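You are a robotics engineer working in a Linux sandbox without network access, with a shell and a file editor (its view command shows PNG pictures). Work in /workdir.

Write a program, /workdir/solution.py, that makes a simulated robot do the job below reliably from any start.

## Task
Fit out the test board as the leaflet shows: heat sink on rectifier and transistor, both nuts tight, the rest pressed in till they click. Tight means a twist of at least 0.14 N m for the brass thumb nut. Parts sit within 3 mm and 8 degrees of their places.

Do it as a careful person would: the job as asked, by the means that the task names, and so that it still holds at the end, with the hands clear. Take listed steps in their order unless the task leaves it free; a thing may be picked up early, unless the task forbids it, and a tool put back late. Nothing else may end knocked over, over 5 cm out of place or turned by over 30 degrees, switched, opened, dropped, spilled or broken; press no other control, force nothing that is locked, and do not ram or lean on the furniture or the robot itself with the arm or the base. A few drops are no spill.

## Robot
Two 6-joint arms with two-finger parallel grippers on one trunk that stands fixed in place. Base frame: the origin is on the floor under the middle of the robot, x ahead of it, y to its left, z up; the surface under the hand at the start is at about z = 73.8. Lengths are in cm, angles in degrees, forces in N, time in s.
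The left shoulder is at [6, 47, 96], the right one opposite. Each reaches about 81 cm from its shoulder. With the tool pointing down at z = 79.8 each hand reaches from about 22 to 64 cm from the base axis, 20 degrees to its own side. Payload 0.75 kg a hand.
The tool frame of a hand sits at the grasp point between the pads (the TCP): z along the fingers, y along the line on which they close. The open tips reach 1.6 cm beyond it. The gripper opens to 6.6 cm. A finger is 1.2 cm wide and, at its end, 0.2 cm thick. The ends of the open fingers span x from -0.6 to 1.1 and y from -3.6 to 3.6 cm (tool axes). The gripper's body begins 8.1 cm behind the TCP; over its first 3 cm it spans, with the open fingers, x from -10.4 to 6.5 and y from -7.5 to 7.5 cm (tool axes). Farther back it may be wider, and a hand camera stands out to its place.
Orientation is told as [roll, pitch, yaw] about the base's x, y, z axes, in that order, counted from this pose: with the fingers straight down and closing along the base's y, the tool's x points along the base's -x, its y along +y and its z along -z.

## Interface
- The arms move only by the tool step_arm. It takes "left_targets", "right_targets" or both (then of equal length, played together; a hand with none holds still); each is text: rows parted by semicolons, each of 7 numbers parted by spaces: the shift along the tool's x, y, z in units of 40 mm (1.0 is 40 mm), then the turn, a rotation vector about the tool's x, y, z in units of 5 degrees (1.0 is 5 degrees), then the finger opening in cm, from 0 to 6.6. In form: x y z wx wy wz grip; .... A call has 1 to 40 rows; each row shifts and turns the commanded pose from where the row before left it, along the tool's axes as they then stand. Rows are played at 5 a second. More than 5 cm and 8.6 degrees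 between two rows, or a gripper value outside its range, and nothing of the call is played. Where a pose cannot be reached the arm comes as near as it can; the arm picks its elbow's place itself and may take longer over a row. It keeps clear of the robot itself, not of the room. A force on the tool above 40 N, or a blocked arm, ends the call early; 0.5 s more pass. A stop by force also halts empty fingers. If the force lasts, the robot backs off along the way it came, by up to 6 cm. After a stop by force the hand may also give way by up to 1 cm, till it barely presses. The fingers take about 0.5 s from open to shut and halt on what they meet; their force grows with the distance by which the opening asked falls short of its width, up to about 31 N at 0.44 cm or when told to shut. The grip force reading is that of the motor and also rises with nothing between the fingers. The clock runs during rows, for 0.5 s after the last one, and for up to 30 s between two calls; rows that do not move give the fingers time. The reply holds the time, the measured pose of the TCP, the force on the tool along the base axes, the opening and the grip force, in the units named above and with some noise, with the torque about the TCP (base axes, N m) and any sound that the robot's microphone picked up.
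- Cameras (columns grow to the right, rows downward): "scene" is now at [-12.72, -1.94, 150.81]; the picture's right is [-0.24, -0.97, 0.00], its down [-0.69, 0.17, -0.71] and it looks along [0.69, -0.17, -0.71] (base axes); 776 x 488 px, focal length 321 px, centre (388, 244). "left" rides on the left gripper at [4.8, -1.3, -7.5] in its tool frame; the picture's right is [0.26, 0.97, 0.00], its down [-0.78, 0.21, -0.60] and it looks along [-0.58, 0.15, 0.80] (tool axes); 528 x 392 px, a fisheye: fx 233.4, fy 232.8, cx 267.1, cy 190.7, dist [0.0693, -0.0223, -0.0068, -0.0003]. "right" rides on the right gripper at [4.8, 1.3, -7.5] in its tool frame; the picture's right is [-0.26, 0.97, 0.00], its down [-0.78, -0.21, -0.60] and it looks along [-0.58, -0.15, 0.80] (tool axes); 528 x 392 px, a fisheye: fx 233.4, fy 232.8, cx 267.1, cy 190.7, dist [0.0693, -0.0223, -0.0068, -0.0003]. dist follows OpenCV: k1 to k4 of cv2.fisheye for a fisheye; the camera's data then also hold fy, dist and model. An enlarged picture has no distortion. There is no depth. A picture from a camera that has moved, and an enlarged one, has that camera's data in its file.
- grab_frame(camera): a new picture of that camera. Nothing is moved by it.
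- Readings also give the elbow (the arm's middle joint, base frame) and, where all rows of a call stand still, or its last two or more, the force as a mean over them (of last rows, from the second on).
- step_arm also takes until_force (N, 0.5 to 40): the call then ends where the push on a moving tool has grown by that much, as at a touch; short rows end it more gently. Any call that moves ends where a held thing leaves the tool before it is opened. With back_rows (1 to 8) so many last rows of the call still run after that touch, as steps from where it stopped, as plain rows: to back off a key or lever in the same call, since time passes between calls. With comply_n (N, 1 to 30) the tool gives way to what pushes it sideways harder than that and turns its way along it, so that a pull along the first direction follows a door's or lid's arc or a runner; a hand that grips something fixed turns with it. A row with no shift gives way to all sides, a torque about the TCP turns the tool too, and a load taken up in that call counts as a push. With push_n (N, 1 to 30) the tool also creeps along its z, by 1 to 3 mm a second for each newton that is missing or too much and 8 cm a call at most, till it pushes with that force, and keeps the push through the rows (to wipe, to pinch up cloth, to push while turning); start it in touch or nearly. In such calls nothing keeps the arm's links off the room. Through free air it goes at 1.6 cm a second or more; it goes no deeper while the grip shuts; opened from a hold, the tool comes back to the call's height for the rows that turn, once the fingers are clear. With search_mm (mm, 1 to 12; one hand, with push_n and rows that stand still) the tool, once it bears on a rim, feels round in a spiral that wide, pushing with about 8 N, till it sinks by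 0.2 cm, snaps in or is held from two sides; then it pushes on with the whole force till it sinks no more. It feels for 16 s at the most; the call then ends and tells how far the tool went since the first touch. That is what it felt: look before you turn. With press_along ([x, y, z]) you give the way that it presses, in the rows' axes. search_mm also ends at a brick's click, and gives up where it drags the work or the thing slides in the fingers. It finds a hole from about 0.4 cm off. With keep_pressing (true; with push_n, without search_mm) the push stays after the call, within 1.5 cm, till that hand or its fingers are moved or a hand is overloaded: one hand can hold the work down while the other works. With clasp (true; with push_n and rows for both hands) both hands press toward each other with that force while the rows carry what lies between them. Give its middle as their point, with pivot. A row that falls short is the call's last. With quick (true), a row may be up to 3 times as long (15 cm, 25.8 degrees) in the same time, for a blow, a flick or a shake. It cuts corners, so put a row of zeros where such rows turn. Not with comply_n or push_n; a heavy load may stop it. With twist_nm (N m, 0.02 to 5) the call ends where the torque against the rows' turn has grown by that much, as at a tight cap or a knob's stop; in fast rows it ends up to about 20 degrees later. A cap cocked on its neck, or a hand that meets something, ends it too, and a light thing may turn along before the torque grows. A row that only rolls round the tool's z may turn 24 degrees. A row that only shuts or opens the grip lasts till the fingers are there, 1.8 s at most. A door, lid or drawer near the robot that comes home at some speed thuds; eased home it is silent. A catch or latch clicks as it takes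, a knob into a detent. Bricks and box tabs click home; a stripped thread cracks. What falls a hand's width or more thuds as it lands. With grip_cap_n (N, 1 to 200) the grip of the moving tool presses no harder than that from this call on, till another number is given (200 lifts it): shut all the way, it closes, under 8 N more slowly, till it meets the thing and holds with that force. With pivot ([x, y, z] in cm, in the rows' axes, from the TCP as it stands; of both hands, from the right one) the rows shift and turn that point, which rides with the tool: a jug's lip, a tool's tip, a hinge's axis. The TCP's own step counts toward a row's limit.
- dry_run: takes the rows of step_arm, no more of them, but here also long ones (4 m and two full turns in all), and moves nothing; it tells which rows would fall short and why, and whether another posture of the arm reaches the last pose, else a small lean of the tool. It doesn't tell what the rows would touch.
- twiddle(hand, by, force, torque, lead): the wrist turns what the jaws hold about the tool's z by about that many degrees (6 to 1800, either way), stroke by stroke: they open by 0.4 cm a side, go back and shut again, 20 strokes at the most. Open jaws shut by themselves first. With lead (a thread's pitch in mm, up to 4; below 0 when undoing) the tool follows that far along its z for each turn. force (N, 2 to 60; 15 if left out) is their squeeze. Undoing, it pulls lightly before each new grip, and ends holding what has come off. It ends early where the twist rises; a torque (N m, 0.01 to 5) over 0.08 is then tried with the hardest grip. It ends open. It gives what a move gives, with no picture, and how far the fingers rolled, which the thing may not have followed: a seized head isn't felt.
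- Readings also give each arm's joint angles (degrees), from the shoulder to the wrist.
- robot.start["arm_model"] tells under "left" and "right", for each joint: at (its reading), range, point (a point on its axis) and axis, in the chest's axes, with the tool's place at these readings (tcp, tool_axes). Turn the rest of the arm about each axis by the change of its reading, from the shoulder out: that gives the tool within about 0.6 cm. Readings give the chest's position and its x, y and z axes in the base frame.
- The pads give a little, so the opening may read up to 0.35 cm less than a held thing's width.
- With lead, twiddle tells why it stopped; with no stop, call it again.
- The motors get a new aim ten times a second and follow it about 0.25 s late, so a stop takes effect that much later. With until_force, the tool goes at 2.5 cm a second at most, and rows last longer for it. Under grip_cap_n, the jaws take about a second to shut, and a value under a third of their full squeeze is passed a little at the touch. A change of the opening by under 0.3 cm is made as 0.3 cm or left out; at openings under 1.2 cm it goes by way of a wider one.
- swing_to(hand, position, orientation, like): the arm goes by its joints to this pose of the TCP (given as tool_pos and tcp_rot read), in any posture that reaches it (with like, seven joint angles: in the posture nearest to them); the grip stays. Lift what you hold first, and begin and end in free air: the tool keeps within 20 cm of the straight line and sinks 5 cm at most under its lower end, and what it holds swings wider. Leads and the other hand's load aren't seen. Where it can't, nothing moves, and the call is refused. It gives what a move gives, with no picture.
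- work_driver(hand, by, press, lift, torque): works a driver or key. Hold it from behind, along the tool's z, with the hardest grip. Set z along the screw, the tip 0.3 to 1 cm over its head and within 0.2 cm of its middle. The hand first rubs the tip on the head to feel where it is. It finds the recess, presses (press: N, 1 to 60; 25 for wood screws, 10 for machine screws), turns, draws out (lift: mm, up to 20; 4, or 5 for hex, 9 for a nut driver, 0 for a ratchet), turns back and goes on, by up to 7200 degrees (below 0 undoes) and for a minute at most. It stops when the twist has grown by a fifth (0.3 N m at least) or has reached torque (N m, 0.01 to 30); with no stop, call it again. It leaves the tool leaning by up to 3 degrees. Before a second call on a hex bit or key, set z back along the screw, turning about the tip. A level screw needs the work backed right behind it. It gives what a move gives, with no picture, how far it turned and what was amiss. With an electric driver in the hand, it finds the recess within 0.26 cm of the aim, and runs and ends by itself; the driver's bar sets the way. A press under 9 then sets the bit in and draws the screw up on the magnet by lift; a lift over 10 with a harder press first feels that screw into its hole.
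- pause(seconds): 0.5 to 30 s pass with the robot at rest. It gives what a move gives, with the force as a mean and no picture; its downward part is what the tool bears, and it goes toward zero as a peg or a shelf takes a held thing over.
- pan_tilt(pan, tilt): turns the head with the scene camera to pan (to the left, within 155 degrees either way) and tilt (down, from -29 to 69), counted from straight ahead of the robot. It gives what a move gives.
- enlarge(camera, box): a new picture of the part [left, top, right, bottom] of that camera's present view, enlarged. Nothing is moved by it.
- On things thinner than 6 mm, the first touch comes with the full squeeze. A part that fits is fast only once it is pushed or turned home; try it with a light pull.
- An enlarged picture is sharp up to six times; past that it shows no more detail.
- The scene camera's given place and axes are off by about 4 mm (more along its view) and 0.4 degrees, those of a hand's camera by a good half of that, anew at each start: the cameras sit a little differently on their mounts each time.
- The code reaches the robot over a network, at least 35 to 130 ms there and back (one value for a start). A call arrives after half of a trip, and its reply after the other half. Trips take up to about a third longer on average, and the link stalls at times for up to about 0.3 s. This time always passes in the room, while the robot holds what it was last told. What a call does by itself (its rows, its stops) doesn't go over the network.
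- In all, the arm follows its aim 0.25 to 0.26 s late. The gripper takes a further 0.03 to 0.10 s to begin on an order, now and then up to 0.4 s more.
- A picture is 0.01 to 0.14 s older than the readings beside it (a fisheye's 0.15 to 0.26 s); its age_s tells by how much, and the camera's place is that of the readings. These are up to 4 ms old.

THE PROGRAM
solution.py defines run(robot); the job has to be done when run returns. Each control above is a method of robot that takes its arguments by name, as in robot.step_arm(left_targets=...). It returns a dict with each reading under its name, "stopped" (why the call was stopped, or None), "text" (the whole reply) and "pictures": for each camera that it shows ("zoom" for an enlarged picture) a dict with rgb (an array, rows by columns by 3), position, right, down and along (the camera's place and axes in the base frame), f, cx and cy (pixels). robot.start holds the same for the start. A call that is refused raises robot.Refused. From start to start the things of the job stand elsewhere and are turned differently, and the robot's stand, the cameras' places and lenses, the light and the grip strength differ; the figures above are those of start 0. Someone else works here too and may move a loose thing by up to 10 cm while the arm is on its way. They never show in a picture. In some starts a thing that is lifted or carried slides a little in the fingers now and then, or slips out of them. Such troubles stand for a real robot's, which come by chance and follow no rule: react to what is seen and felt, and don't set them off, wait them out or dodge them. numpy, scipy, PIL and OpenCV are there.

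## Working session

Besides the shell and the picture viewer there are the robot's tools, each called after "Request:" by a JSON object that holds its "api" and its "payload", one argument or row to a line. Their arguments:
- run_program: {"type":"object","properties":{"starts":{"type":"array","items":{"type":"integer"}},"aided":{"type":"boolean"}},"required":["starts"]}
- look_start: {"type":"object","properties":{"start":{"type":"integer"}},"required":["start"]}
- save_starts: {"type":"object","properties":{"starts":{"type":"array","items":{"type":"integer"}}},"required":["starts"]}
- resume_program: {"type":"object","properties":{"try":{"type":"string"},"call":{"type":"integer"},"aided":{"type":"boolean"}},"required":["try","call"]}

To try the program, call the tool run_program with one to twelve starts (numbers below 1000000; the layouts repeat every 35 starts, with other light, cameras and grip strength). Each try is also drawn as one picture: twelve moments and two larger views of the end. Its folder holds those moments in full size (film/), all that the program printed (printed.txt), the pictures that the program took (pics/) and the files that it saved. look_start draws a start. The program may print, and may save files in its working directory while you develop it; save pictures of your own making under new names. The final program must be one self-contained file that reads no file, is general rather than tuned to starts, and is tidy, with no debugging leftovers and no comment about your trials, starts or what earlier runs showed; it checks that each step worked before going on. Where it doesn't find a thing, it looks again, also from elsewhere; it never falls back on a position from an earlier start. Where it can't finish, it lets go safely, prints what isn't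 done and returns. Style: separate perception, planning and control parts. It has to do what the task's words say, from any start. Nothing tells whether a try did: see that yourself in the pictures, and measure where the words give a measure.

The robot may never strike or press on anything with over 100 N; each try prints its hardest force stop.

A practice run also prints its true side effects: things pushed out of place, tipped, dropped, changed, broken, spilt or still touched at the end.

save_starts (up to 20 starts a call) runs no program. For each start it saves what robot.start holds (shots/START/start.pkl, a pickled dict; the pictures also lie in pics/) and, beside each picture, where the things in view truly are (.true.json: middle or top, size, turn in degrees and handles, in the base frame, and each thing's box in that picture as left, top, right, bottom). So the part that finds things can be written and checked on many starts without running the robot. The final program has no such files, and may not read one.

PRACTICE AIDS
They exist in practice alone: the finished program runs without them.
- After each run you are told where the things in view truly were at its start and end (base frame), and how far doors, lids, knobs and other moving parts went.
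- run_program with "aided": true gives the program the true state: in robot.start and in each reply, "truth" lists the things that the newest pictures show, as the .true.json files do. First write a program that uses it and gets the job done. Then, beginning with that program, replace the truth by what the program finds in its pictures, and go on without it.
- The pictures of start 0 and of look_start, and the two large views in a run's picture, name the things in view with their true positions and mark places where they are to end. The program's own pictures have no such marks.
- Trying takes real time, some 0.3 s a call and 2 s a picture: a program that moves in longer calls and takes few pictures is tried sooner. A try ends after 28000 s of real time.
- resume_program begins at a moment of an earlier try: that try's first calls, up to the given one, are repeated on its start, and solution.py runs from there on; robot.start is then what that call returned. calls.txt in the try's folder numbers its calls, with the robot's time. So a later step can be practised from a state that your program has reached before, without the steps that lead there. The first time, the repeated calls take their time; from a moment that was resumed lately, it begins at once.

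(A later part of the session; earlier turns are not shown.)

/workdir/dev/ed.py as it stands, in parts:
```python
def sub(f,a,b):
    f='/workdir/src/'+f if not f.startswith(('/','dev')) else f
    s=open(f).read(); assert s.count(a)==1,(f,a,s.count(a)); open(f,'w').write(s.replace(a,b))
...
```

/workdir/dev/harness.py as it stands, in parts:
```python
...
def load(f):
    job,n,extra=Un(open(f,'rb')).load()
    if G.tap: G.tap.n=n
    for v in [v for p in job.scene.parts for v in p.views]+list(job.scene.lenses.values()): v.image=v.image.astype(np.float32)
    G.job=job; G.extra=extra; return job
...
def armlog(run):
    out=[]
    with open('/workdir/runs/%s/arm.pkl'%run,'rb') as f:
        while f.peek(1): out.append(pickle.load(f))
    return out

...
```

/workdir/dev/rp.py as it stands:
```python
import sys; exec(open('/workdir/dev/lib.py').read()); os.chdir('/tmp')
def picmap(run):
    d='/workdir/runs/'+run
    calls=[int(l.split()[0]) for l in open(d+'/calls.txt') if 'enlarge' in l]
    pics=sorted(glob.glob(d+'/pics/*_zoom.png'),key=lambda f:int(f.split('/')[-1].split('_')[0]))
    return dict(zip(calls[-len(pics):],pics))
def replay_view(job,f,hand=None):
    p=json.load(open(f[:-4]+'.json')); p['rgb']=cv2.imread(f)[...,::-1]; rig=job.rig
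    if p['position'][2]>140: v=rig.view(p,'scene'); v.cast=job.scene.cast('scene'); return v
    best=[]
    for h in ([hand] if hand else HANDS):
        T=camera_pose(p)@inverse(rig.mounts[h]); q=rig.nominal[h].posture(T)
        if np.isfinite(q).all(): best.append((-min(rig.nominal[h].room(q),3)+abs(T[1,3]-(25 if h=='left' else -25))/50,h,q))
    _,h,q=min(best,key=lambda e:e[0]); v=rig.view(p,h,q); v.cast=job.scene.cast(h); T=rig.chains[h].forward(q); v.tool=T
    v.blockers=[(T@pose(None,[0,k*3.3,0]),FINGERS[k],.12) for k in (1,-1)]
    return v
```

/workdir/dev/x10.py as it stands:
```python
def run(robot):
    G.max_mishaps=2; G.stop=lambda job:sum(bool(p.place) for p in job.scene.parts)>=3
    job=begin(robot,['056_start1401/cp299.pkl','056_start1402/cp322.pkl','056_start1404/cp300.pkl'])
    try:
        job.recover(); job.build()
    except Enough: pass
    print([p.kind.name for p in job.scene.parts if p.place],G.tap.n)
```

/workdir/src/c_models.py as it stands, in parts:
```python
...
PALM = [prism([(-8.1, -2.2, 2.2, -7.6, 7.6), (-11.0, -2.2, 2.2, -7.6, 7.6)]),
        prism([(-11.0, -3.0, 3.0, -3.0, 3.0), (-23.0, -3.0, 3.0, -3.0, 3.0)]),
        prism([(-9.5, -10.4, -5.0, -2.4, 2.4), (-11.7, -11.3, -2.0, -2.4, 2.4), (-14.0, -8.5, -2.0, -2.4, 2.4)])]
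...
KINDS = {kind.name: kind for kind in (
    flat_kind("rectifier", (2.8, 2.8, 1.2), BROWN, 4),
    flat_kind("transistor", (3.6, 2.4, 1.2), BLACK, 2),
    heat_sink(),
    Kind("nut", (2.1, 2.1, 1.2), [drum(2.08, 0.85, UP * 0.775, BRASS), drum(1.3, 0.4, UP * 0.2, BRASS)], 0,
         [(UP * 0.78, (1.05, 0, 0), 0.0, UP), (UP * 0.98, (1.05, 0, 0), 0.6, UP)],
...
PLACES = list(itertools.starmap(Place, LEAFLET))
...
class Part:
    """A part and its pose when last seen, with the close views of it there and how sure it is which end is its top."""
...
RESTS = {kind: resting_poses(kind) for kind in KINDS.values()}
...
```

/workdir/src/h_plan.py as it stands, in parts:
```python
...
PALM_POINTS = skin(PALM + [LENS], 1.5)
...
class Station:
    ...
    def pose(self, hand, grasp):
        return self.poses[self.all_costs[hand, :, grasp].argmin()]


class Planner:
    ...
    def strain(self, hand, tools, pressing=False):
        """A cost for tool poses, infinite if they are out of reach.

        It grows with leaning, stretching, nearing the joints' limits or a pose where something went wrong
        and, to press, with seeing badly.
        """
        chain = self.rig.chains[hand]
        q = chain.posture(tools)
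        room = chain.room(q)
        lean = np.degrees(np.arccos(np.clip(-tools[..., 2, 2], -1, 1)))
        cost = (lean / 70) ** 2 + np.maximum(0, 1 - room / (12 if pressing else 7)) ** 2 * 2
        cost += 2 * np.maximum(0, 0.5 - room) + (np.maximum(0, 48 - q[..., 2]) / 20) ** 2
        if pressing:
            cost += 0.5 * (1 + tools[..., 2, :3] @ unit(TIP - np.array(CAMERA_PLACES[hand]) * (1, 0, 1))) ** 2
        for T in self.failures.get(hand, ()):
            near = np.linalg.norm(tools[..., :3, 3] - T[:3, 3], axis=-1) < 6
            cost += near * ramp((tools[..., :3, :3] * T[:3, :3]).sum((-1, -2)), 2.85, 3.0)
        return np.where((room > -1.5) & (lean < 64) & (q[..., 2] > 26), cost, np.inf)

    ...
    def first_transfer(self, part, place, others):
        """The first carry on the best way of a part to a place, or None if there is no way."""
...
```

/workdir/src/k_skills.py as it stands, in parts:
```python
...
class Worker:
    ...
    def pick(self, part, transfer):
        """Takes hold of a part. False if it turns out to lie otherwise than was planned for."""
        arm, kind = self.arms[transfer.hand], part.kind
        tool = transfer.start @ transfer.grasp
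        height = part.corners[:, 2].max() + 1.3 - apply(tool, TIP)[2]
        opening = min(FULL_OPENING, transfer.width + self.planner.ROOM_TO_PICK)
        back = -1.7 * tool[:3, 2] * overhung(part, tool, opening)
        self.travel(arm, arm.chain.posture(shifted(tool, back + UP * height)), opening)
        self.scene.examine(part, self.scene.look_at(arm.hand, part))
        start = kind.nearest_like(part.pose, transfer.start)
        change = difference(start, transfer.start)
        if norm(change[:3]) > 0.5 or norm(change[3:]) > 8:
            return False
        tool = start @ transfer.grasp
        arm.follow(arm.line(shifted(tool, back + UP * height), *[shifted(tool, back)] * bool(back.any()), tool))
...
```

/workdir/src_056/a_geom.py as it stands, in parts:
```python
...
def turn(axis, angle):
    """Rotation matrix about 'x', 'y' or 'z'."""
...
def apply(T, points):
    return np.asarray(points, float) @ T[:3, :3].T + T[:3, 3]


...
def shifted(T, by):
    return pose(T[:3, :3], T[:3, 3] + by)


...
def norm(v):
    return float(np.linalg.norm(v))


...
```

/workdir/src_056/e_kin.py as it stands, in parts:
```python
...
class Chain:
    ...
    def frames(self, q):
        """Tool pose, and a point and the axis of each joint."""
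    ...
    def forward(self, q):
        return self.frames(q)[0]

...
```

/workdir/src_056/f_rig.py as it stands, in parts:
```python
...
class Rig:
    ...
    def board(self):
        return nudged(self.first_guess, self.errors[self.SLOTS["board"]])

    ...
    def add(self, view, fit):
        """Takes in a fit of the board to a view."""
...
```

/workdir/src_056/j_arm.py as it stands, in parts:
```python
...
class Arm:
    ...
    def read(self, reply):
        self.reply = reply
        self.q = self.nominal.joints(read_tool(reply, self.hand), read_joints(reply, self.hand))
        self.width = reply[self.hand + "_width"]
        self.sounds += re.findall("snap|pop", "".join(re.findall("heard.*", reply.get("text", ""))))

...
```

```bash
cd /workdir && grep -v "seen " runs/057_start1401/log.txt | cut -c1-220 | head -60; cat src/e_kin.py
```

```text
305   board scene [ 0.00 -0.00 -0.00  0.03  0.07  0.02] sup 0.94 len 125
305   board part transistor [ 0.01 -0.01 -0.01  0.21 -0.27 -0.12] sd [0.04 0.08 0.08] sup 0.99 len 10.2 true [ 0.00 -0.10  0.04] yaw -90 tilt 0
305   board part transistor [-0.06 -0.07 -0.04  0.84 -0.31 -0.35] sd [0.03 0.08 0.08] sup 0.88 len 12.3 true [ 0.00 -0.10  0.04] yaw -90 tilt 0
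305   board part transistor [ 0.01 -0.10 -0.07 -0.67  0.10 -0.10] sd [0.04 0.08 0.08] sup 0.98 len 10.6 true [ 0.00 -0.10  0.04] yaw -90 tilt 0
305   board part transistor [ 0.05 -0.05 -0.04  1.02  0.00  0.02] sd [0.03 0.08 0.08] sup 0.75 len 12.2 true [ 0.00 -0.10  0.04] yaw -90 tilt 0
305   board part transistor [ 0.02  0.01  0.01  0.07 -0.10  0.21] sd [0.03 0.08 0.08] sup 0.85 len 14.5 true [ 0.00 -0.10  0.04] yaw -90 tilt 0
305 in place? transistor 0 [0.99 0.88 0.98 0.75 0.85] [1.00 0.89 0.48 0.84 1.00] [ 0.01 -0.01 -0.01  0.21 -0.27 -0.12] true [ 0.00 -0.10  0.04] yaw -90 tilt 0
305   board part rectifier [ 0.01  0.02  0.02  1.39 -0.20 -0.05] sd [0.04 0.08 0.08] sup 0.99 len 8.9 true [ 0.00 -0.00  0.04] yaw -180 tilt 0
305   board part rectifier [-0.07 -0.10 -0.05  0.76  0.91 -2.02] sd [0.03 0.08 0.08] sup 0.93 len 13.9 true [ 0.00 -0.00  0.04] yaw -180 tilt 0
305   board part rectifier [ 0.02 -0.08 -0.06  0.34  0.11 -0.53] sd [0.04 0.09 0.08] sup 0.74 len 9.5 true [ 0.00 -0.00  0.04] yaw -180 tilt 0
305   board part rectifier [ 0.09 -0.07 -0.05  0.93 -0.15  2.50] sd [0.03 0.08 0.08] sup 0.87 len 11.0 true [ 0.00 -0.00  0.04] yaw -180 tilt 0
305   board part rectifier [0.02 0.05 0.04 2.08 0.11 0.24] sd [0.04 0.08 0.08] sup 0.88 len 12.8 true [ 0.00 -0.00  0.04] yaw -180 tilt 0
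305 in place? rectifier 0 [0.99 0.93 0.74 0.87 0.88] [0.94 0.62 0.55 0.71 0.84] [ 0.01  0.02  0.02  1.39 -0.20 -0.05] true [ 0.00 -0.00  0.04] yaw -180 tilt 0
313 survey: missing []
315 examine heat sink merit 0.69 sup 0.76 sure 9.0 [-0.09 -0.09  0.15] back 0.00 
315   flat 0.76 tilt 0.9 False true [-21.00   0.10  -3.01] yaw -107 tilt 180
318 examine heat sink merit 0.65 sup 0.75 sure 9.0 [ 0.04  0.22 -0.00] back 0.77 
318   flat 0.82 tilt 0.4 False true [-21.00   0.10  -3.01] yaw -107 tilt 180
318 plan heat sink left stage cost 11.7 w 5.2 lean 45 45 room 23 19
320   <step_arm>  left hand out of reach, approached as far as the arm can: row 39 (row 39: the arm would meet the robot's body; short by 0.9 cm and 0.0 degrees)
320 MISHAP the left arm stopped: out of reach, approached as far as the arm can: row 39 (row 39: the arm would meet the robot's body; short by 0.9 cm and 0.0 degrees) ['advance', 'bring', 'pick', 'travel', 'go', 'follow'
320 CHECKPOINT clock 886 cpu 49 ['trans', 'recti']
325   board scene [ 0.00 -0.00 -0.00  0.03  0.07  0.02] sup 0.94 len 125
325   board part transistor [ 0.01 -0.01 -0.01  0.19 -0.32 -0.14] sd [0.04 0.08 0.08] sup 0.99 len 10.2 true [ 0.00 -0.10  0.04] yaw -90 tilt 0
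325   board part transistor [-0.05 -0.07 -0.04  0.77 -0.27 -0.25] sd [0.03 0.08 0.08] sup 0.88 len 12.2 true [ 0.00 -0.10  0.04] yaw -90 tilt 0
325   board part transistor [ 0.01 -0.09 -0.07 -0.67  0.09 -0.11] sd [0.04 0.08 0.08] sup 0.98 len 10.6 true [ 0.00 -0.10  0.04] yaw -90 tilt 0
325   board part transistor [ 0.05 -0.05 -0.04  0.99 -0.01  0.02] sd [0.03 0.08 0.08] sup 0.76 len 12.2 true [ 0.00 -0.10  0.04] yaw -90 tilt 0
325   board part transistor [ 0.02  0.01  0.01  0.04 -0.12  0.18] sd [0.03 0.08 0.08] sup 0.84 len 14.5 true [ 0.00 -0.10  0.04] yaw -90 tilt 0
325 in place? transistor 0 [0.99 0.88 0.98 0.76 0.84] [1.00 0.88 0.48 0.84 1.00] [ 0.01 -0.01 -0.01  0.19 -0.32 -0.14] true [ 0.00 -0.10  0.04] yaw -90 tilt 0
325   board part rectifier [ 0.01  0.02  0.02  1.43 -0.13 -0.04] sd [0.04 0.08 0.08] sup 0.99 len 8.9 true [ 0.00 -0.00  0.04] yaw -180 tilt 0
325   board part rectifier [-0.07 -0.10 -0.05  0.72  0.90 -2.00] sd [0.03 0.08 0.08] sup 0.92 len 13.9 true [ 0.00 -0.00  0.04] yaw -180 tilt 0
325   board part rectifier [ 0.01 -0.08 -0.06  0.28  0.21 -0.47] sd [0.04 0.09 0.08] sup 0.74 len 9.4 true [ 0.00 -0.00  0.04] yaw -180 tilt 0
325   board part rectifier [ 0.09 -0.07 -0.05  0.96 -0.03  2.39] sd [0.03 0.08 0.08] sup 0.84 len 11.0 true [ 0.00 -0.00  0.04] yaw -180 tilt 0
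325   board part rectifier [0.02 0.05 0.04 2.23 0.16 0.28] sd [0.03 0.08 0.08] sup 0.91 len 12.7 true [ 0.00 -0.00  0.04] yaw -180 tilt 0
325 in place? rectifier 0 [0.99 0.92 0.74 0.84 0.91] [0.93 0.62 0.56 0.71 0.83] [ 0.01  0.02  0.02  1.43 -0.13 -0.04] true [ 0.00 -0.00  0.04] yaw -180 tilt 0
333 survey: missing []
335 examine heat sink merit 0.68 sup 0.76 sure 9.0 [-0.15 -0.11  0.14] back 0.00 
335   flat 0.76 tilt 1.0 False true [-21.00   0.10  -3.01] yaw -107 tilt 180
338 examine heat sink merit 0.63 sup 0.74 sure 9.0 [0.14 0.20 0.00] back 0.76 
338   flat 0.81 tilt 0.3 False true [-21.00   0.10  -3.01] yaw -107 tilt 180
338 plan heat sink left stage cost 11.7 w 5.2 lean 45 45 room 24 19
340   <step_arm>  left hand out of reach, approached as far as the arm can: row 39 (row 39: the arm would meet the robot's body; short by 0.7 cm and 0.0 degrees)
340 MISHAP the left arm stopped: out of reach, approached as far as the arm can: row 39 (row 39: the arm would meet the robot's body; short by 0.7 cm and 0.0 degrees) ['advance', 'bring', 'pick', 'travel', 'go', 'follow'
340 CHECKPOINT clock 964 cpu 100 ['trans', 'recti']
345   board scene [ 0.01 -0.00 -0.00  0.03  0.07  0.02] sup 0.95 len 125
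345   board part transistor [ 0.01 -0.01 -0.01  0.23 -0.27 -0.12] sd [0.04 0.08 0.08] sup 0.99 len 10.2 true [ 0.00 -0.10  0.04] yaw -90 tilt 0
345   board part transistor [-0.05 -0.06 -0.04  0.88 -0.32 -0.23] sd [0.03 0.08 0.08] sup 0.88 len 12.1 true [ 0.00 -0.10  0.04] yaw -90 tilt 0
345   board part transistor [ 0.01 -0.09 -0.07 -0.65  0.12 -0.11] sd [0.04 0.08 0.08] sup 0.98 len 10.6 true [ 0.00 -0.10  0.04] yaw -90 tilt 0
345   board part transistor [ 0.05 -0.05 -0.04  1.06  0.03  0.06] sd [0.03 0.08 0.08] sup 0.75 len 12.2 true [ 0.00 -0.10  0.04] yaw -90 tilt 0
345   board part transistor [ 0.02  0.01  0.01  0.10 -0.09  0.20] sd [0.03 0.08 0.08] sup 0.86 len 14.5 true [ 0.00 -0.10  0.04] yaw -90 tilt 0
345 in place? transistor 0 [0.99 0.88 0.98 0.75 0.86] [1.00 0.88 0.48 0.84 1.00] [ 0.01 -0.01 -0.01  0.23 -0.27 -0.12] true [ 0.00 -0.10  0.04] yaw -90 tilt 0
345   board part rectifier [ 0.01  0.02  0.02  1.38 -0.16 -0.08] sd [0.04 0.08 0.08] sup 0.99 len 8.9 true [ 0.00 -0.00  0.04] yaw -180 tilt 0
345   board part rectifier [-0.07 -0.10 -0.05  0.64  0.82 -1.89] sd [0.03 0.08 0.08] sup 0.93 len 13.9 true [ 0.00 -0.00  0.04] yaw -180 tilt 0
345   board part rectifier [ 0.02 -0.07 -0.05  0.60  0.14 -0.57] sd [0.04 0.09 0.08] sup 0.71 len 9.5 true [ 0.00 -0.00  0.04] yaw -180 tilt 0
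345   board part rectifier [ 0.09 -0.07 -0.05  0.94 -0.04  2.40] sd [0.03 0.08 0.08] sup 0.86 len 11.0 true [ 0.00 -0.00  0.04] yaw -180 tilt 0
345   board part rectifier [0.02 0.05 0.04 2.14 0.09 0.28] sd [0.03 0.08 0.08] sup 0.90 len 12.7 true [ 0.00 -0.00  0.04] yaw -180 tilt 0
345 in place? rectifier 0 [0.99 0.93 0.71 0.86 0.90] [0.93 0.62 0.56 0.71 0.84] [ 0.01  0.02  0.02  1.38 -0.16 -0.08] true [ 0.00 -0.00  0.04] yaw -180 tilt 0
353 survey: missing []
355 examine heat sink merit 0.68 sup 0.76 sure 9.0 [-0.02 -0.17  0.15] back 0.00 
355   flat 0.76 tilt 0.8 False true [-21.00   0.10  -3.01] yaw -107 tilt 180

# =============================================================================================
# Models: arm kinematics
# =============================================================================================

HANDS = ("left", "right")
TOOL_DOWN = np.diag([-1.0, 1.0, -1.0])


def tool_pose(position, roll_pitch_yaw):
    return pose(Rotation.from_euler("xyz", roll_pitch_yaw, degrees=True).as_matrix() @ TOOL_DOWN, position)


class Chain:
    """One arm: waist, shoulder, elbow, forearm roll, wrist pitch and wrist roll.

    Joint angles are counted as they are read; zeros holds what the true angles have more.
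    """

    def __init__(self, model, chest):
        self.zeros = np.zeros(6)
        points = np.array(model["point"])
        self.shoulder = points[1] + chest
        self.sense = model["axis"][0][2]
        self.upper = norm(points[3] - points[1])
        self.fore = norm(points[5] - points[3])
        self.hand = norm(np.array(model["tcp"]) - points[5])
        elbow = points[3] - points[1]
        azimuth = math.radians(self.sense * model["at"][0])
        outward = elbow[0] * math.cos(azimuth) + elbow[1] * math.sin(azimuth)
        self.crank = math.degrees(math.atan2(outward, elbow[2])) - model["at"][1]
        self.low, self.high = np.delete(np.array(model["range"], float), 2, axis=0).T
        self.low[2:5], self.high[3] = (self.crank + 4.0, -150.0, 8.0), 150.0

    def frames(self, q):
        """Tool pose, and a point and the axis of each joint."""
        s, q = self.sense, q + self.zeros
        waist = turn("z", s * q[0])
        elbow = self.shoulder + self.upper * (waist @ turn("y", q[1] + self.crank))[:, 2]
        fore = waist @ turn("y", q[1] + q[2])
        wrist = elbow + self.fore * fore[:, 2]
        rolled = fore @ turn("z", s * q[3])
        rot = rolled @ turn("y", q[4]) @ turn("z", s * q[5])
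        points = np.array([self.shoulder, self.shoulder, elbow, wrist, wrist, wrist])
        axes = np.array([s * UP, waist[:, 1], waist[:, 1], s * fore[:, 2], rolled[:, 1], s * rot[:, 2]])
        return pose(rot, wrist + self.hand * rot[:, 2]), points, axes

    def forward(self, q):
        return self.frames(q)[0]

    def jacobian(self, q, point=None):
        """Shift (cm) of a point on the tool and turn (degrees) per degree of each joint."""
        T, points, axes = self.frames(q)
        point = T[:3, 3] if point is None else point
        return np.vstack([np.radians(np.cross(axes, point - points)).T, axes.T])

    def posture(self, T):
        """Joint angles for tool poses, with the wrist bent down and whatever the limits; nan if too far."""
        x, y, z = np.moveaxis(T[..., :3, 3] - self.hand * T[..., :3, 2] - self.shoulder, -1, 0)
        bend = (x * x + y * y + z * z - self.upper ** 2 - self.fore ** 2) / (2 * self.upper * self.fore)
        bend = np.arccos(np.where(np.abs(bend) < 1, bend, np.nan))
        upper = np.arctan2(np.hypot(x, y), z) - np.arctan2(self.fore * np.sin(bend),
                                                           self.upper + self.fore * np.cos(bend))
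        azimuth = np.arctan2(y, x)
        ca, sa, cf, sf = (f(angle)[..., None] for angle in (azimuth, upper + bend) for f in (np.cos, np.sin))
        outward = ca * T[..., 0, :3] + sa * T[..., 1, :3]
        sideways = ca * T[..., 1, :3] - sa * T[..., 0, :3]
        under, ahead = cf * outward - sf * T[..., 2, :3], sf * outward + cf * T[..., 2, :3]
        s, crank = self.sense, math.radians(self.crank)
        q = np.stack([s * azimuth, upper - crank, bend + crank, s * np.arctan2(sideways[..., 2], under[..., 2]),
                      np.arccos(np.clip(ahead[..., 2], -1, 1)), s * np.arctan2(ahead[..., 1], -ahead[..., 0])], -1)
        return wrapped(np.degrees(q) - self.zeros)

    def room(self, q):
        """Degrees from the nearest joint limit; far below zero where there is no posture."""
        return np.nan_to_num(np.minimum(q - self.low, self.high - q).min(-1), nan=-99.0)

    def solve(self, T, room=0.0):
        """Joint angles at least so far within the limits; None if there are none."""
        q = self.posture(T)
        return q if self.room(q) >= room else None

    def eased(self, q):
        """A posture short of the shoulder's limit with the fingertips where q has them and the tool turned a little."""
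        excess, goal = q[1] + 0.4 - self.high[1], self.forward(q)
        weights = np.array([50.0, 50.0, 50.0, 1.0, 1.0, 1.0])
        for count in range(3 * (excess > 0)):
            q = q - np.eye(6)[1] * excess * (count == 0)
            T = self.forward(q)
            miss = np.r_[apply(goal, TIP) - apply(T, TIP), difference(goal, T)[3:]]
            rows = self.jacobian(q, apply(T, TIP)) * weights[:, None] * (np.arange(6) != 1)
            q = q + np.linalg.lstsq(rows, miss * weights, rcond=None)[0]
        return q

    def joints(self, T, rounded):
        """Joint angles from a reading of the tool's pose and the coarser readings of the joints."""
        weights = 1 / np.array([0.01, 0.01, 0.01, 0.04, 0.04, 0.04])
        rows = np.vstack([self.jacobian(rounded) * weights[:, None], np.eye(6) / 0.05])
        miss = np.r_[difference(T, self.forward(rounded)) * weights, np.zeros(6)]
        return rounded + np.linalg.lstsq(rows, miss, rcond=None)[0]

    def torques(self, q, force, twist=0.0):
        """What the joints must give (N m) for the fingertips to push down with a force and twist clockwise."""
        rows = self.jacobian(q, apply(self.forward(q), TIP))
        return -np.degrees(rows[2]) * force / 100 - rows[5] * twist

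    def weight(self, q):
        """Torque (N m) of the arm's own weight about each joint."""
        T, points, axes = self.frames(q)
        elbow, wrist = points[2], points[3]
        masses = ((0.79, 2, 0.3 * self.shoulder + 0.7 * elbow), (0.73, 3, 0.38 * elbow + 0.62 * wrist),
                  (0.12, 5, wrist + 4.7 * T[:3, 2]), (0.6, 6, wrist + 10.5 * T[:3, 2] - 2.4 * T[:3, 0]))
        torque = np.zeros(6)
        for mass, joints, centre in masses:
            lever = centre - points[:joints]
            torque[:joints] += 0.0981 * mass * (axes[:joints, 1] * lever[:, 0] - axes[:joints, 0] * lever[:, 1])
        return torque
```

View /workdir/runs/057_start1401/film.png

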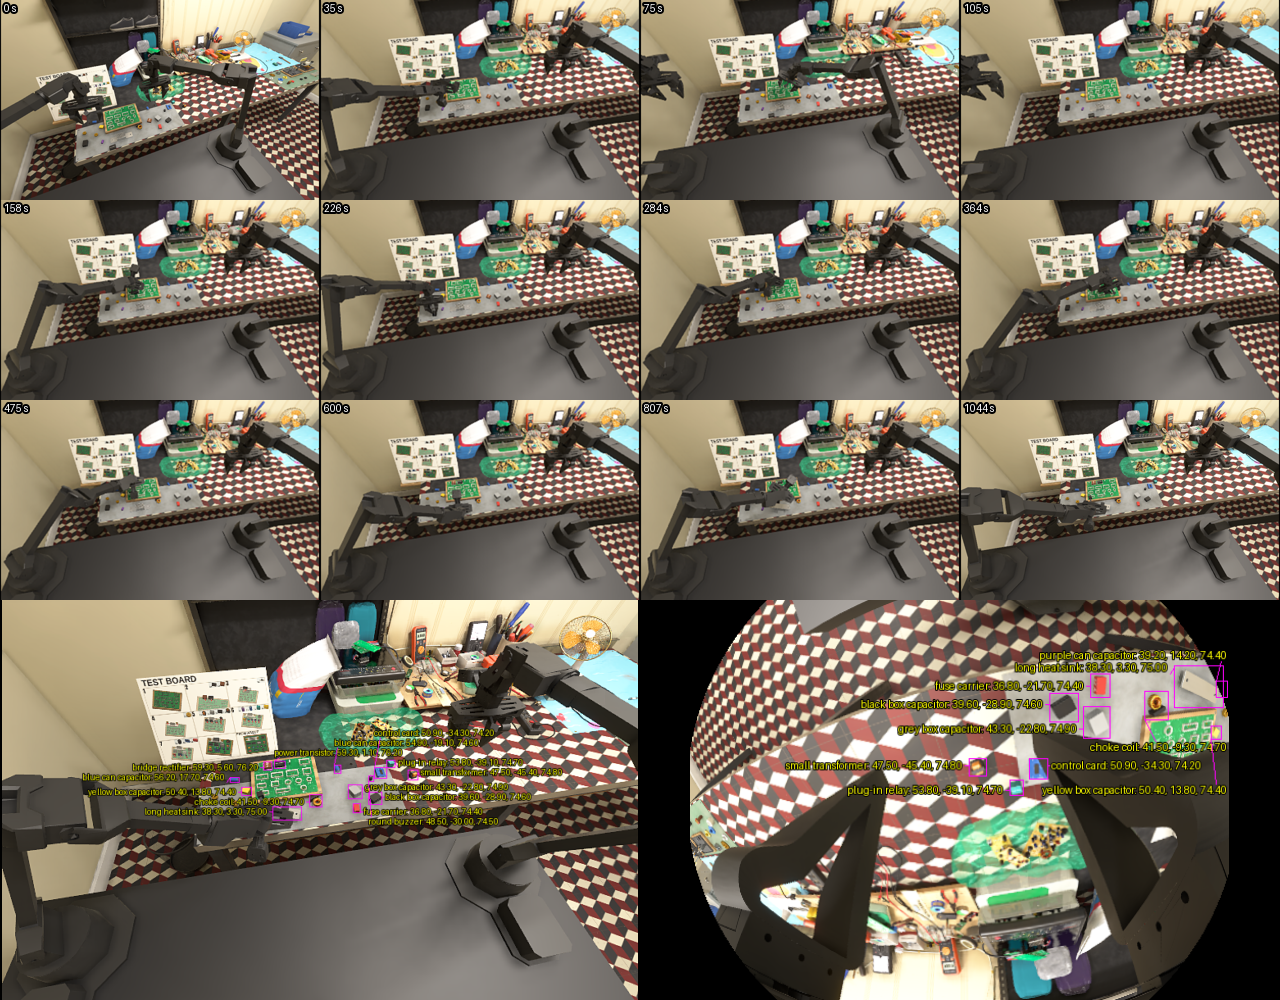

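```bash
cd /workdir && cat > dev/b11.py <<'E'
exec(open('/workdir/dev/rp.py').read())
job=load('/workdir/runs/057_start1401/cp320.pkl')
for r in armlog('057_start1401'):
    if r['n'] in (320,340,360,361) and r['path'] is not None:
        c=job.rig.nominal[r['hand']]; P=r['path'][0]; print(r['n'],len(P),c.hand)
        for q in list(P[-8:])+[r['q']]:
            T,pts,ax=c.frames(q); print('  q',q.round(),'tcp',T[:3,3].round(1),'wrist',pts[3].round(1),'palm minx',apply(T,PALM_POINTS)[apply(T,PALM_POINTS)[:,0].argmin()].round(1))
        break
E
OMP_NUM_THREADS=1 python dev/b11.py; grep -h "robot's body" runs/*/log.txt runs/*/printed.txt | cut -c1-150 | sort | uniq -c | sort -rn | head; grep -l "robot's body" runs/*/log.txt runs/*/printed.txt; grep -n "DECK" dev/*.py | head
```

```text
320 29 19.97485669535579
  q [ 70.00  27.00 105.00 -69.00  35.00 -72.00] tcp [33.20  3.20 86.00] wrist [ 19.90   8.30 100.10] palm minx [ 15.00   6.70 100.20]
  q [ 70.00  28.00 105.00 -70.00  35.00 -70.00] tcp [33.20  3.20 85.20] wrist [19.90  8.30 99.20] palm minx [15.00  6.70 99.40]
  q [ 70.00  29.00 105.00 -72.00  34.00 -68.00] tcp [33.20  3.20 84.30] wrist [19.90  8.30 98.40] palm minx [15.00  6.70 98.50]
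  q [ 70.00  30.00 106.00 -73.00  34.00 -66.00] tcp [33.20  3.20 83.40] wrist [19.90  8.30 97.50] palm minx [15.00  6.70 97.70]
  q [ 70.00  31.00 106.00 -75.00  34.00 -64.00] tcp [33.10  3.20 82.60] wrist [19.90  8.30 96.70] palm minx [15.00  6.70 96.90]
  q [ 70.00  32.00 106.00 -77.00  33.00 -62.00] tcp [33.10  3.20 81.70] wrist [19.90  8.30 95.80] palm minx [15.00  6.70 96.00]
  q [ 70.00  34.00 106.00 -78.00  33.00 -60.00] tcp [33.10  3.20 80.80] wrist [19.90  8.30 95.00] palm minx [15.00  6.70 95.20]
  q [ 70.00  35.00 106.00 -80.00  33.00 -58.00] tcp [33.10  3.20 80.00] wrist [19.90  8.30 94.10] palm minx [15.00  6.70 94.30]
  q [ 70.00  30.00 105.00 -74.00  34.00 -66.00] tcp [33.10  3.10 83.30] wrist [19.80  8.20 97.40] palm minx [14.90  6.60 97.50]
      2 Trouble: the right arm stopped: out of reach, approached as far as the arm can: row 6 (row 6: the arm would meet the robot's body; short by 0.4 cm and
      1 Trouble: the left arm stopped: out of reach, approached as far as the arm can: row 39 (row 39: the arm would meet the robot's body; short by 0.9 cm an
      1 Trouble: the left arm stopped: out of reach, approached as far as the arm can: row 39 (row 39: the arm would meet the robot's body; short by 0.7 cm an
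      1 Trouble: the left arm stopped: out of reach, approached as far as the arm can: row 39 (row 39: the arm would meet the robot's body; short by 0.6 cm an
      1 940   <step_arm>  right hand out of reach, approached as far as the arm can: row 7 (row 7: the arm would meet the robot's body; short by 0.9 cm and 2.
      1 525 MISHAP the right arm stopped: out of reach, approached as far as the arm can: row 6 (row 6: the arm would meet the robot's body; short by 0.4 cm a
      1 525   <step_arm>  right hand out of reach, approached as far as the arm can: row 6 (row 6: the arm would meet the robot's body; short by 0.4 cm and 0.
      1 511 MISHAP the right arm stopped: out of reach, approached as far as the arm can: row 6 (row 6: the arm would meet the robot's body; short by 0.4 cm a
      1 511   <step_arm>  right hand out of reach, approached as far as the arm can: row 6 (row 6: the arm would meet the robot's body; short by 0.4 cm and 0.
      1 361 MISHAP the left arm stopped: out of reach, approached as far as the arm can: row 39 (row 39: the arm would meet the robot's body; short by 0.6 cm 
runs/040_start10/log.txt
runs/042_start7/log.txt
runs/057_start1401/log.txt
runs/042_start7/printed.txt
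runs/057_start1401/printed.txt
```

```bash
cd /workdir && cat > dev/b11.py <<'E'
exec(open('/workdir/dev/rp.py').read())
job=load('/workdir/runs/057_start1401/cp320.pkl')
for run,ns in (('040_start10',(940,)),('042_start7',(511,525))):
  for r in armlog(run):
    if r['n'] in ns:
        c=job.rig.nominal[r['hand']]; print(run,r['n'],r['by'],r['hand'])
        for q in [r['cmd'][-1],r['q']]:
            T,pts,ax=c.frames(q); print('  q',q.round(),'tcp',T[:3,3].round(1),'wrist',pts[3].round(1),'elbow',pts[2].round(1),'palm minx',apply(T,PALM_POINTS)[apply(T,PALM_POINTS)[:,0].argmin()].round(1))
rows=[]
for f in sorted(glob.glob('/workdir/runs/0[45]*/arm.pkl')):
    run=f.split('/')[-2]
    try: L=armlog(run)
    except Exception: continue
    for r in L:
        c=job.rig.nominal[r['hand']]; T,pts,ax=c.frames(r['q'])
        if pts[3][0]<26 and abs(pts[3][1])<40: rows.append((*pts[3].round(0),apply(T,PALM_POINTS)[:,0].min().round(),run,r['n']))
rows.sort(); seen=set()
for r in rows:
    if (r[4],r[0]) not in seen and len(seen)<40: seen.add((r[4],r[0])); print([float(v) for v in r[:4]],r[4:])
E
OMP_NUM_THREADS=1 timeout 300 python dev/b11.py
```

```text
040_start10 940 bear_down right
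  q [ 72.00  48.00  95.00 -59.00  46.00 -56.00] tcp [31.90 -5.90 72.20] wrist [19.50 -4.60 87.80] elbow [ 14.00 -21.90 111.60] palm minx [14.90 -7.10 88.20]
  q [ 71.00  45.00  92.00 -67.00  49.00 -57.00] tcp [35.10 -3.70 77.10] wrist [20.60 -3.60 90.80] elbow [ 14.10 -22.90 112.90] palm minx [16.30 -6.50 90.60]
042_start7 511 follow right
  q [ 58.00  24.00 120.00   1.00  32.00 -36.00] tcp [ 24.90 -16.00  76.40] wrist [ 24.40 -17.10  96.40] elbow [ 15.30 -31.80 120.90] palm minx [ 16.90 -15.00  87.30]
  q [ 59.00  24.00 121.00   0.00  33.00 -36.00] tcp [ 24.50 -16.60  76.30] wrist [ 24.20 -17.30  96.30] elbow [ 15.30 -31.90 120.90] palm minx [ 16.60 -15.30  87.30]
042_start7 525 follow right
  q [ 58.00  24.00 121.00   1.00  31.00 143.00] tcp [ 25.00 -16.50  76.40] wrist [ 24.50 -17.60  96.30] elbow [ 15.40 -32.10 121.00] palm minx [ 17.00 -15.50  87.30]
  q [ 58.00  24.00 122.00   1.00  32.00 144.00] tcp [ 24.60 -17.00  76.50] wrist [ 24.30 -17.80  96.40] elbow [ 15.30 -32.20 121.10] palm minx [ 16.70 -15.70  87.40]
[-5.0, 28.0, 107.0, -9.0] ('044_start392', 125)
[16.0, -5.0, 97.0, 12.0] ('040_start10', 985)
[17.0, -5.0, 94.0, 13.0] ('040_start10', 984)
[17.0, 38.0, 111.0, 12.0] ('043_start369', 9)
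[17.0, 38.0, 111.0, 12.0] ('044_start404', 9)
[17.0, 38.0, 111.0, 12.0] ('045_start404', 9)
[18.0, -5.0, 88.0, 13.0] ('040_start10', 978)
[18.0, 27.0, 106.0, 13.0] ('045_start392', 219)
[18.0, 37.0, 111.0, 13.0] ('047_start474', 9)
[18.0, 37.0, 111.0, 13.0] ('048_start474', 9)
[18.0, 37.0, 111.0, 13.0] ('049_start474', 9)
[18.0, 37.0, 111.0, 13.0] ('050_start474', 9)
[19.0, -34.0, 111.0, 14.0] ('043_start360', 25)
[19.0, -33.0, 111.0, 14.0] ('044_start395', 25)
[19.0, -3.0, 94.0, 14.0] ('040_start0', 737)
[19.0, 18.0, 100.0, 15.0] ('040_start10', 881)
[19.0, 20.0, 99.0, 15.0] ('040_start5', 485)
[19.0, 20.0, 100.0, 15.0] ('041_start5', 585)
[19.0, 38.0, 111.0, 14.0] ('045_start436', 9)
[19.0, 39.0, 111.0, 14.0] ('043_start366', 9)
[19.0, 39.0, 111.0, 14.0] ('044_start401', 9)
[19.0, 39.0, 111.0, 14.0] ('055_start1311', 9)
[20.0, -34.0, 111.0, 15.0] ('040_start10', 25)
[20.0, -33.0, 111.0, 15.0] ('047_start465', 25)
[20.0, -17.0, 92.0, 15.0] ('041_start5', 553)
[20.0, -4.0, 91.0, 15.0] ('040_start0', 739)
[20.0, -3.0, 91.0, 14.0] ('042_start12', 672)
[20.0, 1.0, 90.0, 16.0] ('050_start495', 818)
[20.0, 1.0, 91.0, 16.0] ('047_start460', 866)
[20.0, 7.0, 91.0, 16.0] ('044_start390', 832)
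[20.0, 8.0, 97.0, 15.0] ('057_start1401', 320)
[20.0, 39.0, 111.0, 14.0] ('047_start473', 9)
[20.0, 39.0, 111.0, 15.0] ('042_start18', 9)
[20.0, 39.0, 111.0, 15.0] ('043_start18', 9)
[21.0, -37.0, 100.0, 16.0] ('041_start5', 821)
[21.0, -31.0, 111.0, 16.0] ('047_start460', 27)
[21.0, -30.0, 111.0, 16.0] ('043_start364', 27)
[21.0, -30.0, 111.0, 16.0] ('044_start399', 25)
[21.0, -30.0, 111.0, 16.0] ('045_start399', 25)
[21.0, -18.0, 93.0, 16.0] ('044_start390', 558)
```

```bash
cd /workdir && cat > dev/b11.py <<'E'
exec(open('/workdir/dev/rp.py').read())
job=load('/workdir/runs/057_start1401/cp320.pkl')
for run,ns in (('040_start10',(940,)),('042_start7',(511,525)),('057_start1401',(320,340))):
  for r in armlog(run):
    if r['n'] in ns:
        c=job.rig.nominal[r['hand']]; T=c.forward(r['q']); k=apply(T,PALM[2].corners); print(run,r['n'],'keel minx',k[k[:,0].argmin()].round(1),'lowest',k[k[:,2].argmin()].round(1))
rows=[]
for f in sorted(glob.glob('/workdir/runs/0[45]*/arm.pkl')):
    run=f.split('/')[-2]
    try: L=armlog(run)
    except Exception: continue
    for r in L:
        T=job.rig.nominal[r['hand']].forward(r['q']); k=apply(T,PALM[2].corners); k=k[k[:,0].argmin()]
        if k[0]<22.5 and k[2]<89: rows.append((*k.round(0),run,r['n']))
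rows.sort(); seen=set()
for r in rows:
    if (r[3],r[0]) not in seen and len(seen)<40: seen.add((r[3],r[0])); print([float(v) for v in r[:3]],r[3:])
E
OMP_NUM_THREADS=1 timeout 300 python dev/b11.py
```

```text
040_start10 940 keel minx [18.80 -5.70 76.80] lowest [21.00 -5.70 76.00]
042_start7 511 keel minx [21.10 -5.90 88.30] lowest [ 21.60 -12.10  86.00]
042_start7 525 keel minx [ 22.10 -19.70  90.30] lowest [ 22.70 -27.90  85.50]
057_start1401 320 keel minx [16.90  5.80 83.70] lowest [20.40  9.70 82.50]
057_start1401 340 keel minx [17.00  5.90 83.60] lowest [20.60  9.80 82.50]
[13.0, -15.0, 87.0] ('042_start7', 539)
[14.0, -35.0, 88.0] ('040_start10', 862)
[14.0, 4.0, 88.0] ('042_start7', 465)
[14.0, 27.0, 89.0] ('044_start399', 891)
[15.0, -15.0, 89.0] ('045_start392', 710)
[17.0, 2.0, 89.0] ('044_start392', 576)
[17.0, 5.0, 89.0] ('045_start392', 715)
[17.0, 6.0, 84.0] ('057_start1401', 320)
[18.0, -40.0, 88.0] ('041_start5', 826)
[18.0, -16.0, 89.0] ('040_start0', 692)
[18.0, -2.0, 78.0] ('040_start10', 979)
[18.0, 1.0, 87.0] ('040_start5', 138)
[18.0, 15.0, 89.0] ('045_start404', 741)
[18.0, 29.0, 77.0] ('047_start459', 1088)
[18.0, 29.0, 77.0] ('050_start459', 886)
[19.0, -14.0, 86.0] ('040_start0', 699)
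[19.0, -6.0, 77.0] ('040_start10', 938)
[19.0, -5.0, 79.0] ('041_start1', 198)
[19.0, -3.0, 88.0] ('044_start402', 854)
[19.0, -2.0, 77.0] ('047_start465', 771)
[19.0, -2.0, 88.0] ('044_start401', 575)
[19.0, -1.0, 76.0] ('040_start1', 112)
[19.0, -1.0, 76.0] ('056_start1401', 202)
[19.0, -1.0, 77.0] ('042_start1', 118)
[19.0, -0.0, 79.0] ('042_start12', 115)
[19.0, 0.0, 85.0] ('050_start459', 89)
[19.0, 5.0, 79.0] ('044_start395', 816)
[19.0, 10.0, 78.0] ('044_start390', 827)
[19.0, 10.0, 80.0] ('041_start5', 859)
[19.0, 29.0, 77.0] ('047_start459', 1089)
[19.0, 29.0, 79.0] ('044_start389', 944)
[20.0, -53.0, 76.0] ('045_start399', 813)
[20.0, -39.0, 87.0] ('042_start7', 458)
[20.0, -3.0, 88.0] ('047_start466', 753)
[20.0, -2.0, 82.0] ('042_start6', 65)
[20.0, -2.0, 82.0] ('056_start1406', 112)
[20.0, -1.0, 78.0] ('041_start1', 114)
[20.0, -1.0, 78.0] ('045_start421', 312)
[20.0, -1.0, 79.0] ('040_start1', 106)
[20.0, -1.0, 79.0] ('042_start1', 116)
```

```bash
cd /workdir && python - <<'E'
exec(open('/workdir/dev/ed.py').read())
sub('h_plan.py','''near = np.linalg.norm(tools[..., :3, 3] - T[:3, 3], axis=-1) < 6''','''near = np.linalg.norm(tools[..., :2, 3] - T[:2, 3], axis=-1) < 6''')
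sub('k_skills.py','''back = -1.7 * tool''','''back = -1.5 * tool''')
E
sed -i 's/G.max_mishaps=2/G.max_mishaps=3/' dev/x10.py; bash dev/mk.sh dev/x10.py
```

```text
(no output)
```

Request:
{"api": "resume_program", "payload": {
  "try": "056_start1401",
  "call": 299,
  "aided": true
}}

```text
start 1401: the program ran to its end; ended at 971 s after 54 calls; force stops 0; side effects: none; picture: runs/058_start1401/film.png
truly, at the start (base frame, cm): bridge rectifier middle [44.0, -16.9, 74.4], turned 145.0 degrees; power transistor middle [33.4, 8.9, 74.4], turned -89.0 degrees; long heat sink middle [38.3, 3.1, 75.0], turned -91.0 degrees; choke coil middle [41.5, -9.3, 74.7], turned -67.0 degrees; black box capacitor middle [39.6, -28.9, 74.6], turned -67.0 degrees; black box capacitor middle [41.7, 23.7, 74.6], turned 173.0 degrees; grey box capacitor middle [43.3, -22.8, 74.9], turned -157.0 degrees; small transformer middle [47.5, -45.4, 74.8], turned 101.0 degrees; yellow box capacitor middle [50.4, 13.8, 74.4], turned 61.0 degrees; plug-in relay middle [53.8, -39.1, 74.7], turned -82.0 degrees; blue can capacitor middle [56.2, 17.7, 74.6], turned 75.0 degrees; blue can capacitor middle [54.9, -19.1, 74.6], turned -172.0 degrees; purple can capacitor middle [39.2, 14.2, 74.4], turned 157.0 degrees; fuse carrier middle [36.8, -21.7, 74.4], turned -7.0 degrees; control card middle [50.9, -34.3, 74.2], turned -2.0 degrees; round buzzer middle [48.5, -30.0, 74.5], turned 154.0 degrees
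truly, at the end (base frame, cm): bridge rectifier middle [59.3, 5.6, 76.2], turned -180.0 degrees; power transistor middle [59.3, 1.1, 76.2], turned -90.0 degrees; long heat sink middle [59.3, 3.2, 78.0], turned 90.0 degrees; choke coil middle [41.5, -9.3, 74.7], turned -67.0 degrees; black box capacitor middle [39.6, -28.9, 74.6], turned -67.0 degrees; black box capacitor middle [41.7, 23.7, 74.6], turned 173.0 degrees; grey box capacitor middle [43.3, -22.8, 74.9], turned -157.0 degrees; small transformer middle [47.5, -45.4, 74.8], turned 101.0 degrees; yellow box capacitor middle [50.4, 13.8, 74.4], turned 61.0 degrees; plug-in relay middle [53.8, -39.1, 74.7], turned -82.0 degrees; blue can capacitor middle [56.2, 17.7, 74.6], turned 75.0 degrees; blue can capacitor middle [54.9, -19.1, 74.6], turned -172.0 degrees; purple can capacitor middle [39.2, 14.2, 74.4], turned 157.0 degrees; fuse carrier middle [36.8, -21.7, 74.4], turned -7.0 degrees; control card middle [50.9, -34.3, 74.2], turned -2.0 degrees; round buzzer middle [48.5, -30.0, 74.5], turned 154.0 degrees
['transistor', 'rectifier', 'heat sink'] 353
```

```bash
cd /workdir && grep -v -E "seen |board part|  board|flat" runs/058_start1401/log.txt | cut -c1-200 | tail -32
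```

```text
305 in place? transistor 0 [0.99 0.89 0.97 0.76 0.84] [1.00 0.86 0.48 0.83 1.00] [ 0.01 -0.01 -0.01  0.19 -0.23 -0.06] true [ 0.00 -0.10  0.04] yaw -90 tilt 0
305 in place? rectifier 0 [0.99 0.93 0.71 0.86 0.89] [0.93 0.63 0.56 0.71 0.85] [ 0.01  0.02  0.02  1.39 -0.18 -0.03] true [ 0.00 -0.00  0.04] yaw -180 tilt 0
313 survey: missing []
315 examine heat sink merit 0.59 sup 0.74 sure 9.0 [ 0.03 -0.20  0.12] back 0.00 
318 examine heat sink merit 0.62 sup 0.73 sure 9.0 [-0.03  0.31 -0.02] back 0.78 
318 plan heat sink left stage cost 11.7 w 5.2 lean 50 40 room 27 21
321 examine heat sink merit 0.74 sup 0.84 sure 9.0 [-0.20 -0.01 -0.16] back 0.57 
322 arrive [-0.09 -0.06  0.10] [-0.17 -0.11 -0.35]
323 width 8.0 5.17 5.2 6.9
324 width 200.0 5.1 5.2 31.8
326 in hand [ 0.14  0.02  0.69  0.07 17.40 -0.26] sup 0.88 len 56.0
327 put down [-0.12  0.26 -0.05]
331 examine heat sink merit 0.63 sup 0.79 sure 9.0 [-0.03 -0.72  0.52] back 0.00 
331 plan heat sink left final cost 2.8 w 5.2 lean 47 45 room 32 6
333 examine heat sink merit 0.50 sup 0.84 sure 9.0 [ 0.24 -0.07 -0.61] back 0.84 
333 plan heat sink left final cost 2.8 w 5.2 lean 45 45 room 30 6
335 examine heat sink merit 0.60 sup 0.89 sure 9.0 [-0.03  0.00 -0.04] back 0.84 
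336 arrive [-0.05 -0.06  0.13] [ 0.02 -0.12  0.16]
337 width 8.0 5.17 5.2 8.5
338 width 200.0 5.13 5.2 31.9
340 in hand [-0.02  0.03 -0.11  0.40 -1.20  0.13] sup 0.90 len 113.3
342 in hand [-0.01  0.01  0.01  0.60  0.33  0.25] sup 0.90 len 113.1
343 on board heat sink [ 0.00  0.00 -0.00  0.00  0.12  0.06] sd [0.01 0.01 0.02] sup 0.90 len 112.9 true [0.20 0.00 2.19] yaw 90 tilt 1
344  rim [ 0.00 -0.45] -> [ 0.15 -0.14] z -0.02 true [ 0.10 -0.60  1.49] yaw 90 tilt 1
345  peck [0.00 0.00] -> [-0.05  0.07] drop 0.51 [-0.20  0.24  0.06] true [-0.10  0.00  0.89] yaw 90 tilt 1
346  sink 2.5 [ 0.09 -0.05 -0.03 -0.06 -0.20 -0.06] [] true [ 0.00  0.00 -0.01] yaw 90 tilt 0
353 in place? heat sink 0 [0.95] [0.92] [ 0.01  0.03 -0.00  0.62  0.13  0.10] true [ 0.00  0.00 -0.01] yaw 90 tilt 0
353 CHECKPOINT clock 971 cpu 85 ['recti', 'heat ']
```

```bash
cd /workdir && cat > dev/b12.py <<'E'
exec(open('/workdir/dev/rp.py').read())
job=load('/workdir/runs/056_start1401/cp421.pkl'); pl=job.planner; pl.failures={}; rig=job.rig; rng=np.random.default_rng(1)
for k in KINDS.values():
    place=[p for p in PLACES if p.kind is k][0]; out=[]
    for r in RESTS[k]:
        part=Part(k,shifted(pose(turn('z',rng.uniform(0,360)))@r,np.r_[rig.board[:2,3]+(-15,rng.uniform(-10,10)),73.8])); n=0
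        for i in range(6):
            tr=pl.first_transfer(part,place,[])
            if not tr: n='NONE'; break
            n+=1
            if tr.final: break
            part.pose=tr.end
        out.append((r[2,:3].round().astype(int).tolist(),n))
    print(k.name,out,flush=True)
E
OMP_NUM_THREADS=1 timeout 400 python dev/b12.py
```

```text
rectifier [([0, 0, 1], 1), ([0, 0, -1], 2), ([0, -1, 0], 1)]
transistor [([0, 0, 1], 1), ([0, 0, -1], 2), ([0, -1, 0], 2), ([-1, 0, 0], 2)]
heat sink [([0, 0, 1], 1), ([0, 0, -1], 2), ([0, -1, 0], 1)]
nut [([0, 0, 1], 1), ([0, 0, -1], 2), ([0, -1, 0], 1)]
transformer [([0, -1, 0], 1), ([-1, 0, 0], 2), ([0, 0, 1], 1), ([0, 0, -1], 2)]
grey capacitor [([0, -1, 0], 2), ([0, 0, 1], 1), ([0, 0, -1], 2), ([-1, 0, 0], 1)]
black capacitor [([0, -1, 0], 2), ([0, 0, 1], 1), ([0, 0, -1], 2), ([-1, 0, 0], 1)]
choke [([0, -1, 0], 2), ([-1, 0, 0], 2), ([0, 0, 1], 1)]
purple can [([0, -1, 0], 1), ([0, 0, 1], 1), ([0, 0, -1], 2)]
blue can [([0, -1, 0], 1), ([0, 0, 1], 1), ([0, 0, -1], 2)]
relay [([0, -1, 0], 1), ([0, 0, 1], 1), ([0, 0, -1], 2), ([-1, 0, 0], 1)]
yellow capacitor [([0, -1, 0], 2), ([0, 0, 1], 1), ([0, 0, -1], 2), ([-1, 0, 0], 2)]
buzzer [([0, -1, 0], 2), ([0, 0, 1], 1), ([0, 0, -1], 2)]
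control card [([0, -1, 0], 1), ([0, 0, 1], 1)]
fuse carrier [([0, -1, 0], 1), ([0, 0, 1], 1), ([0, 0, -1], 2), ([-1, 0, 0], 2)]
```

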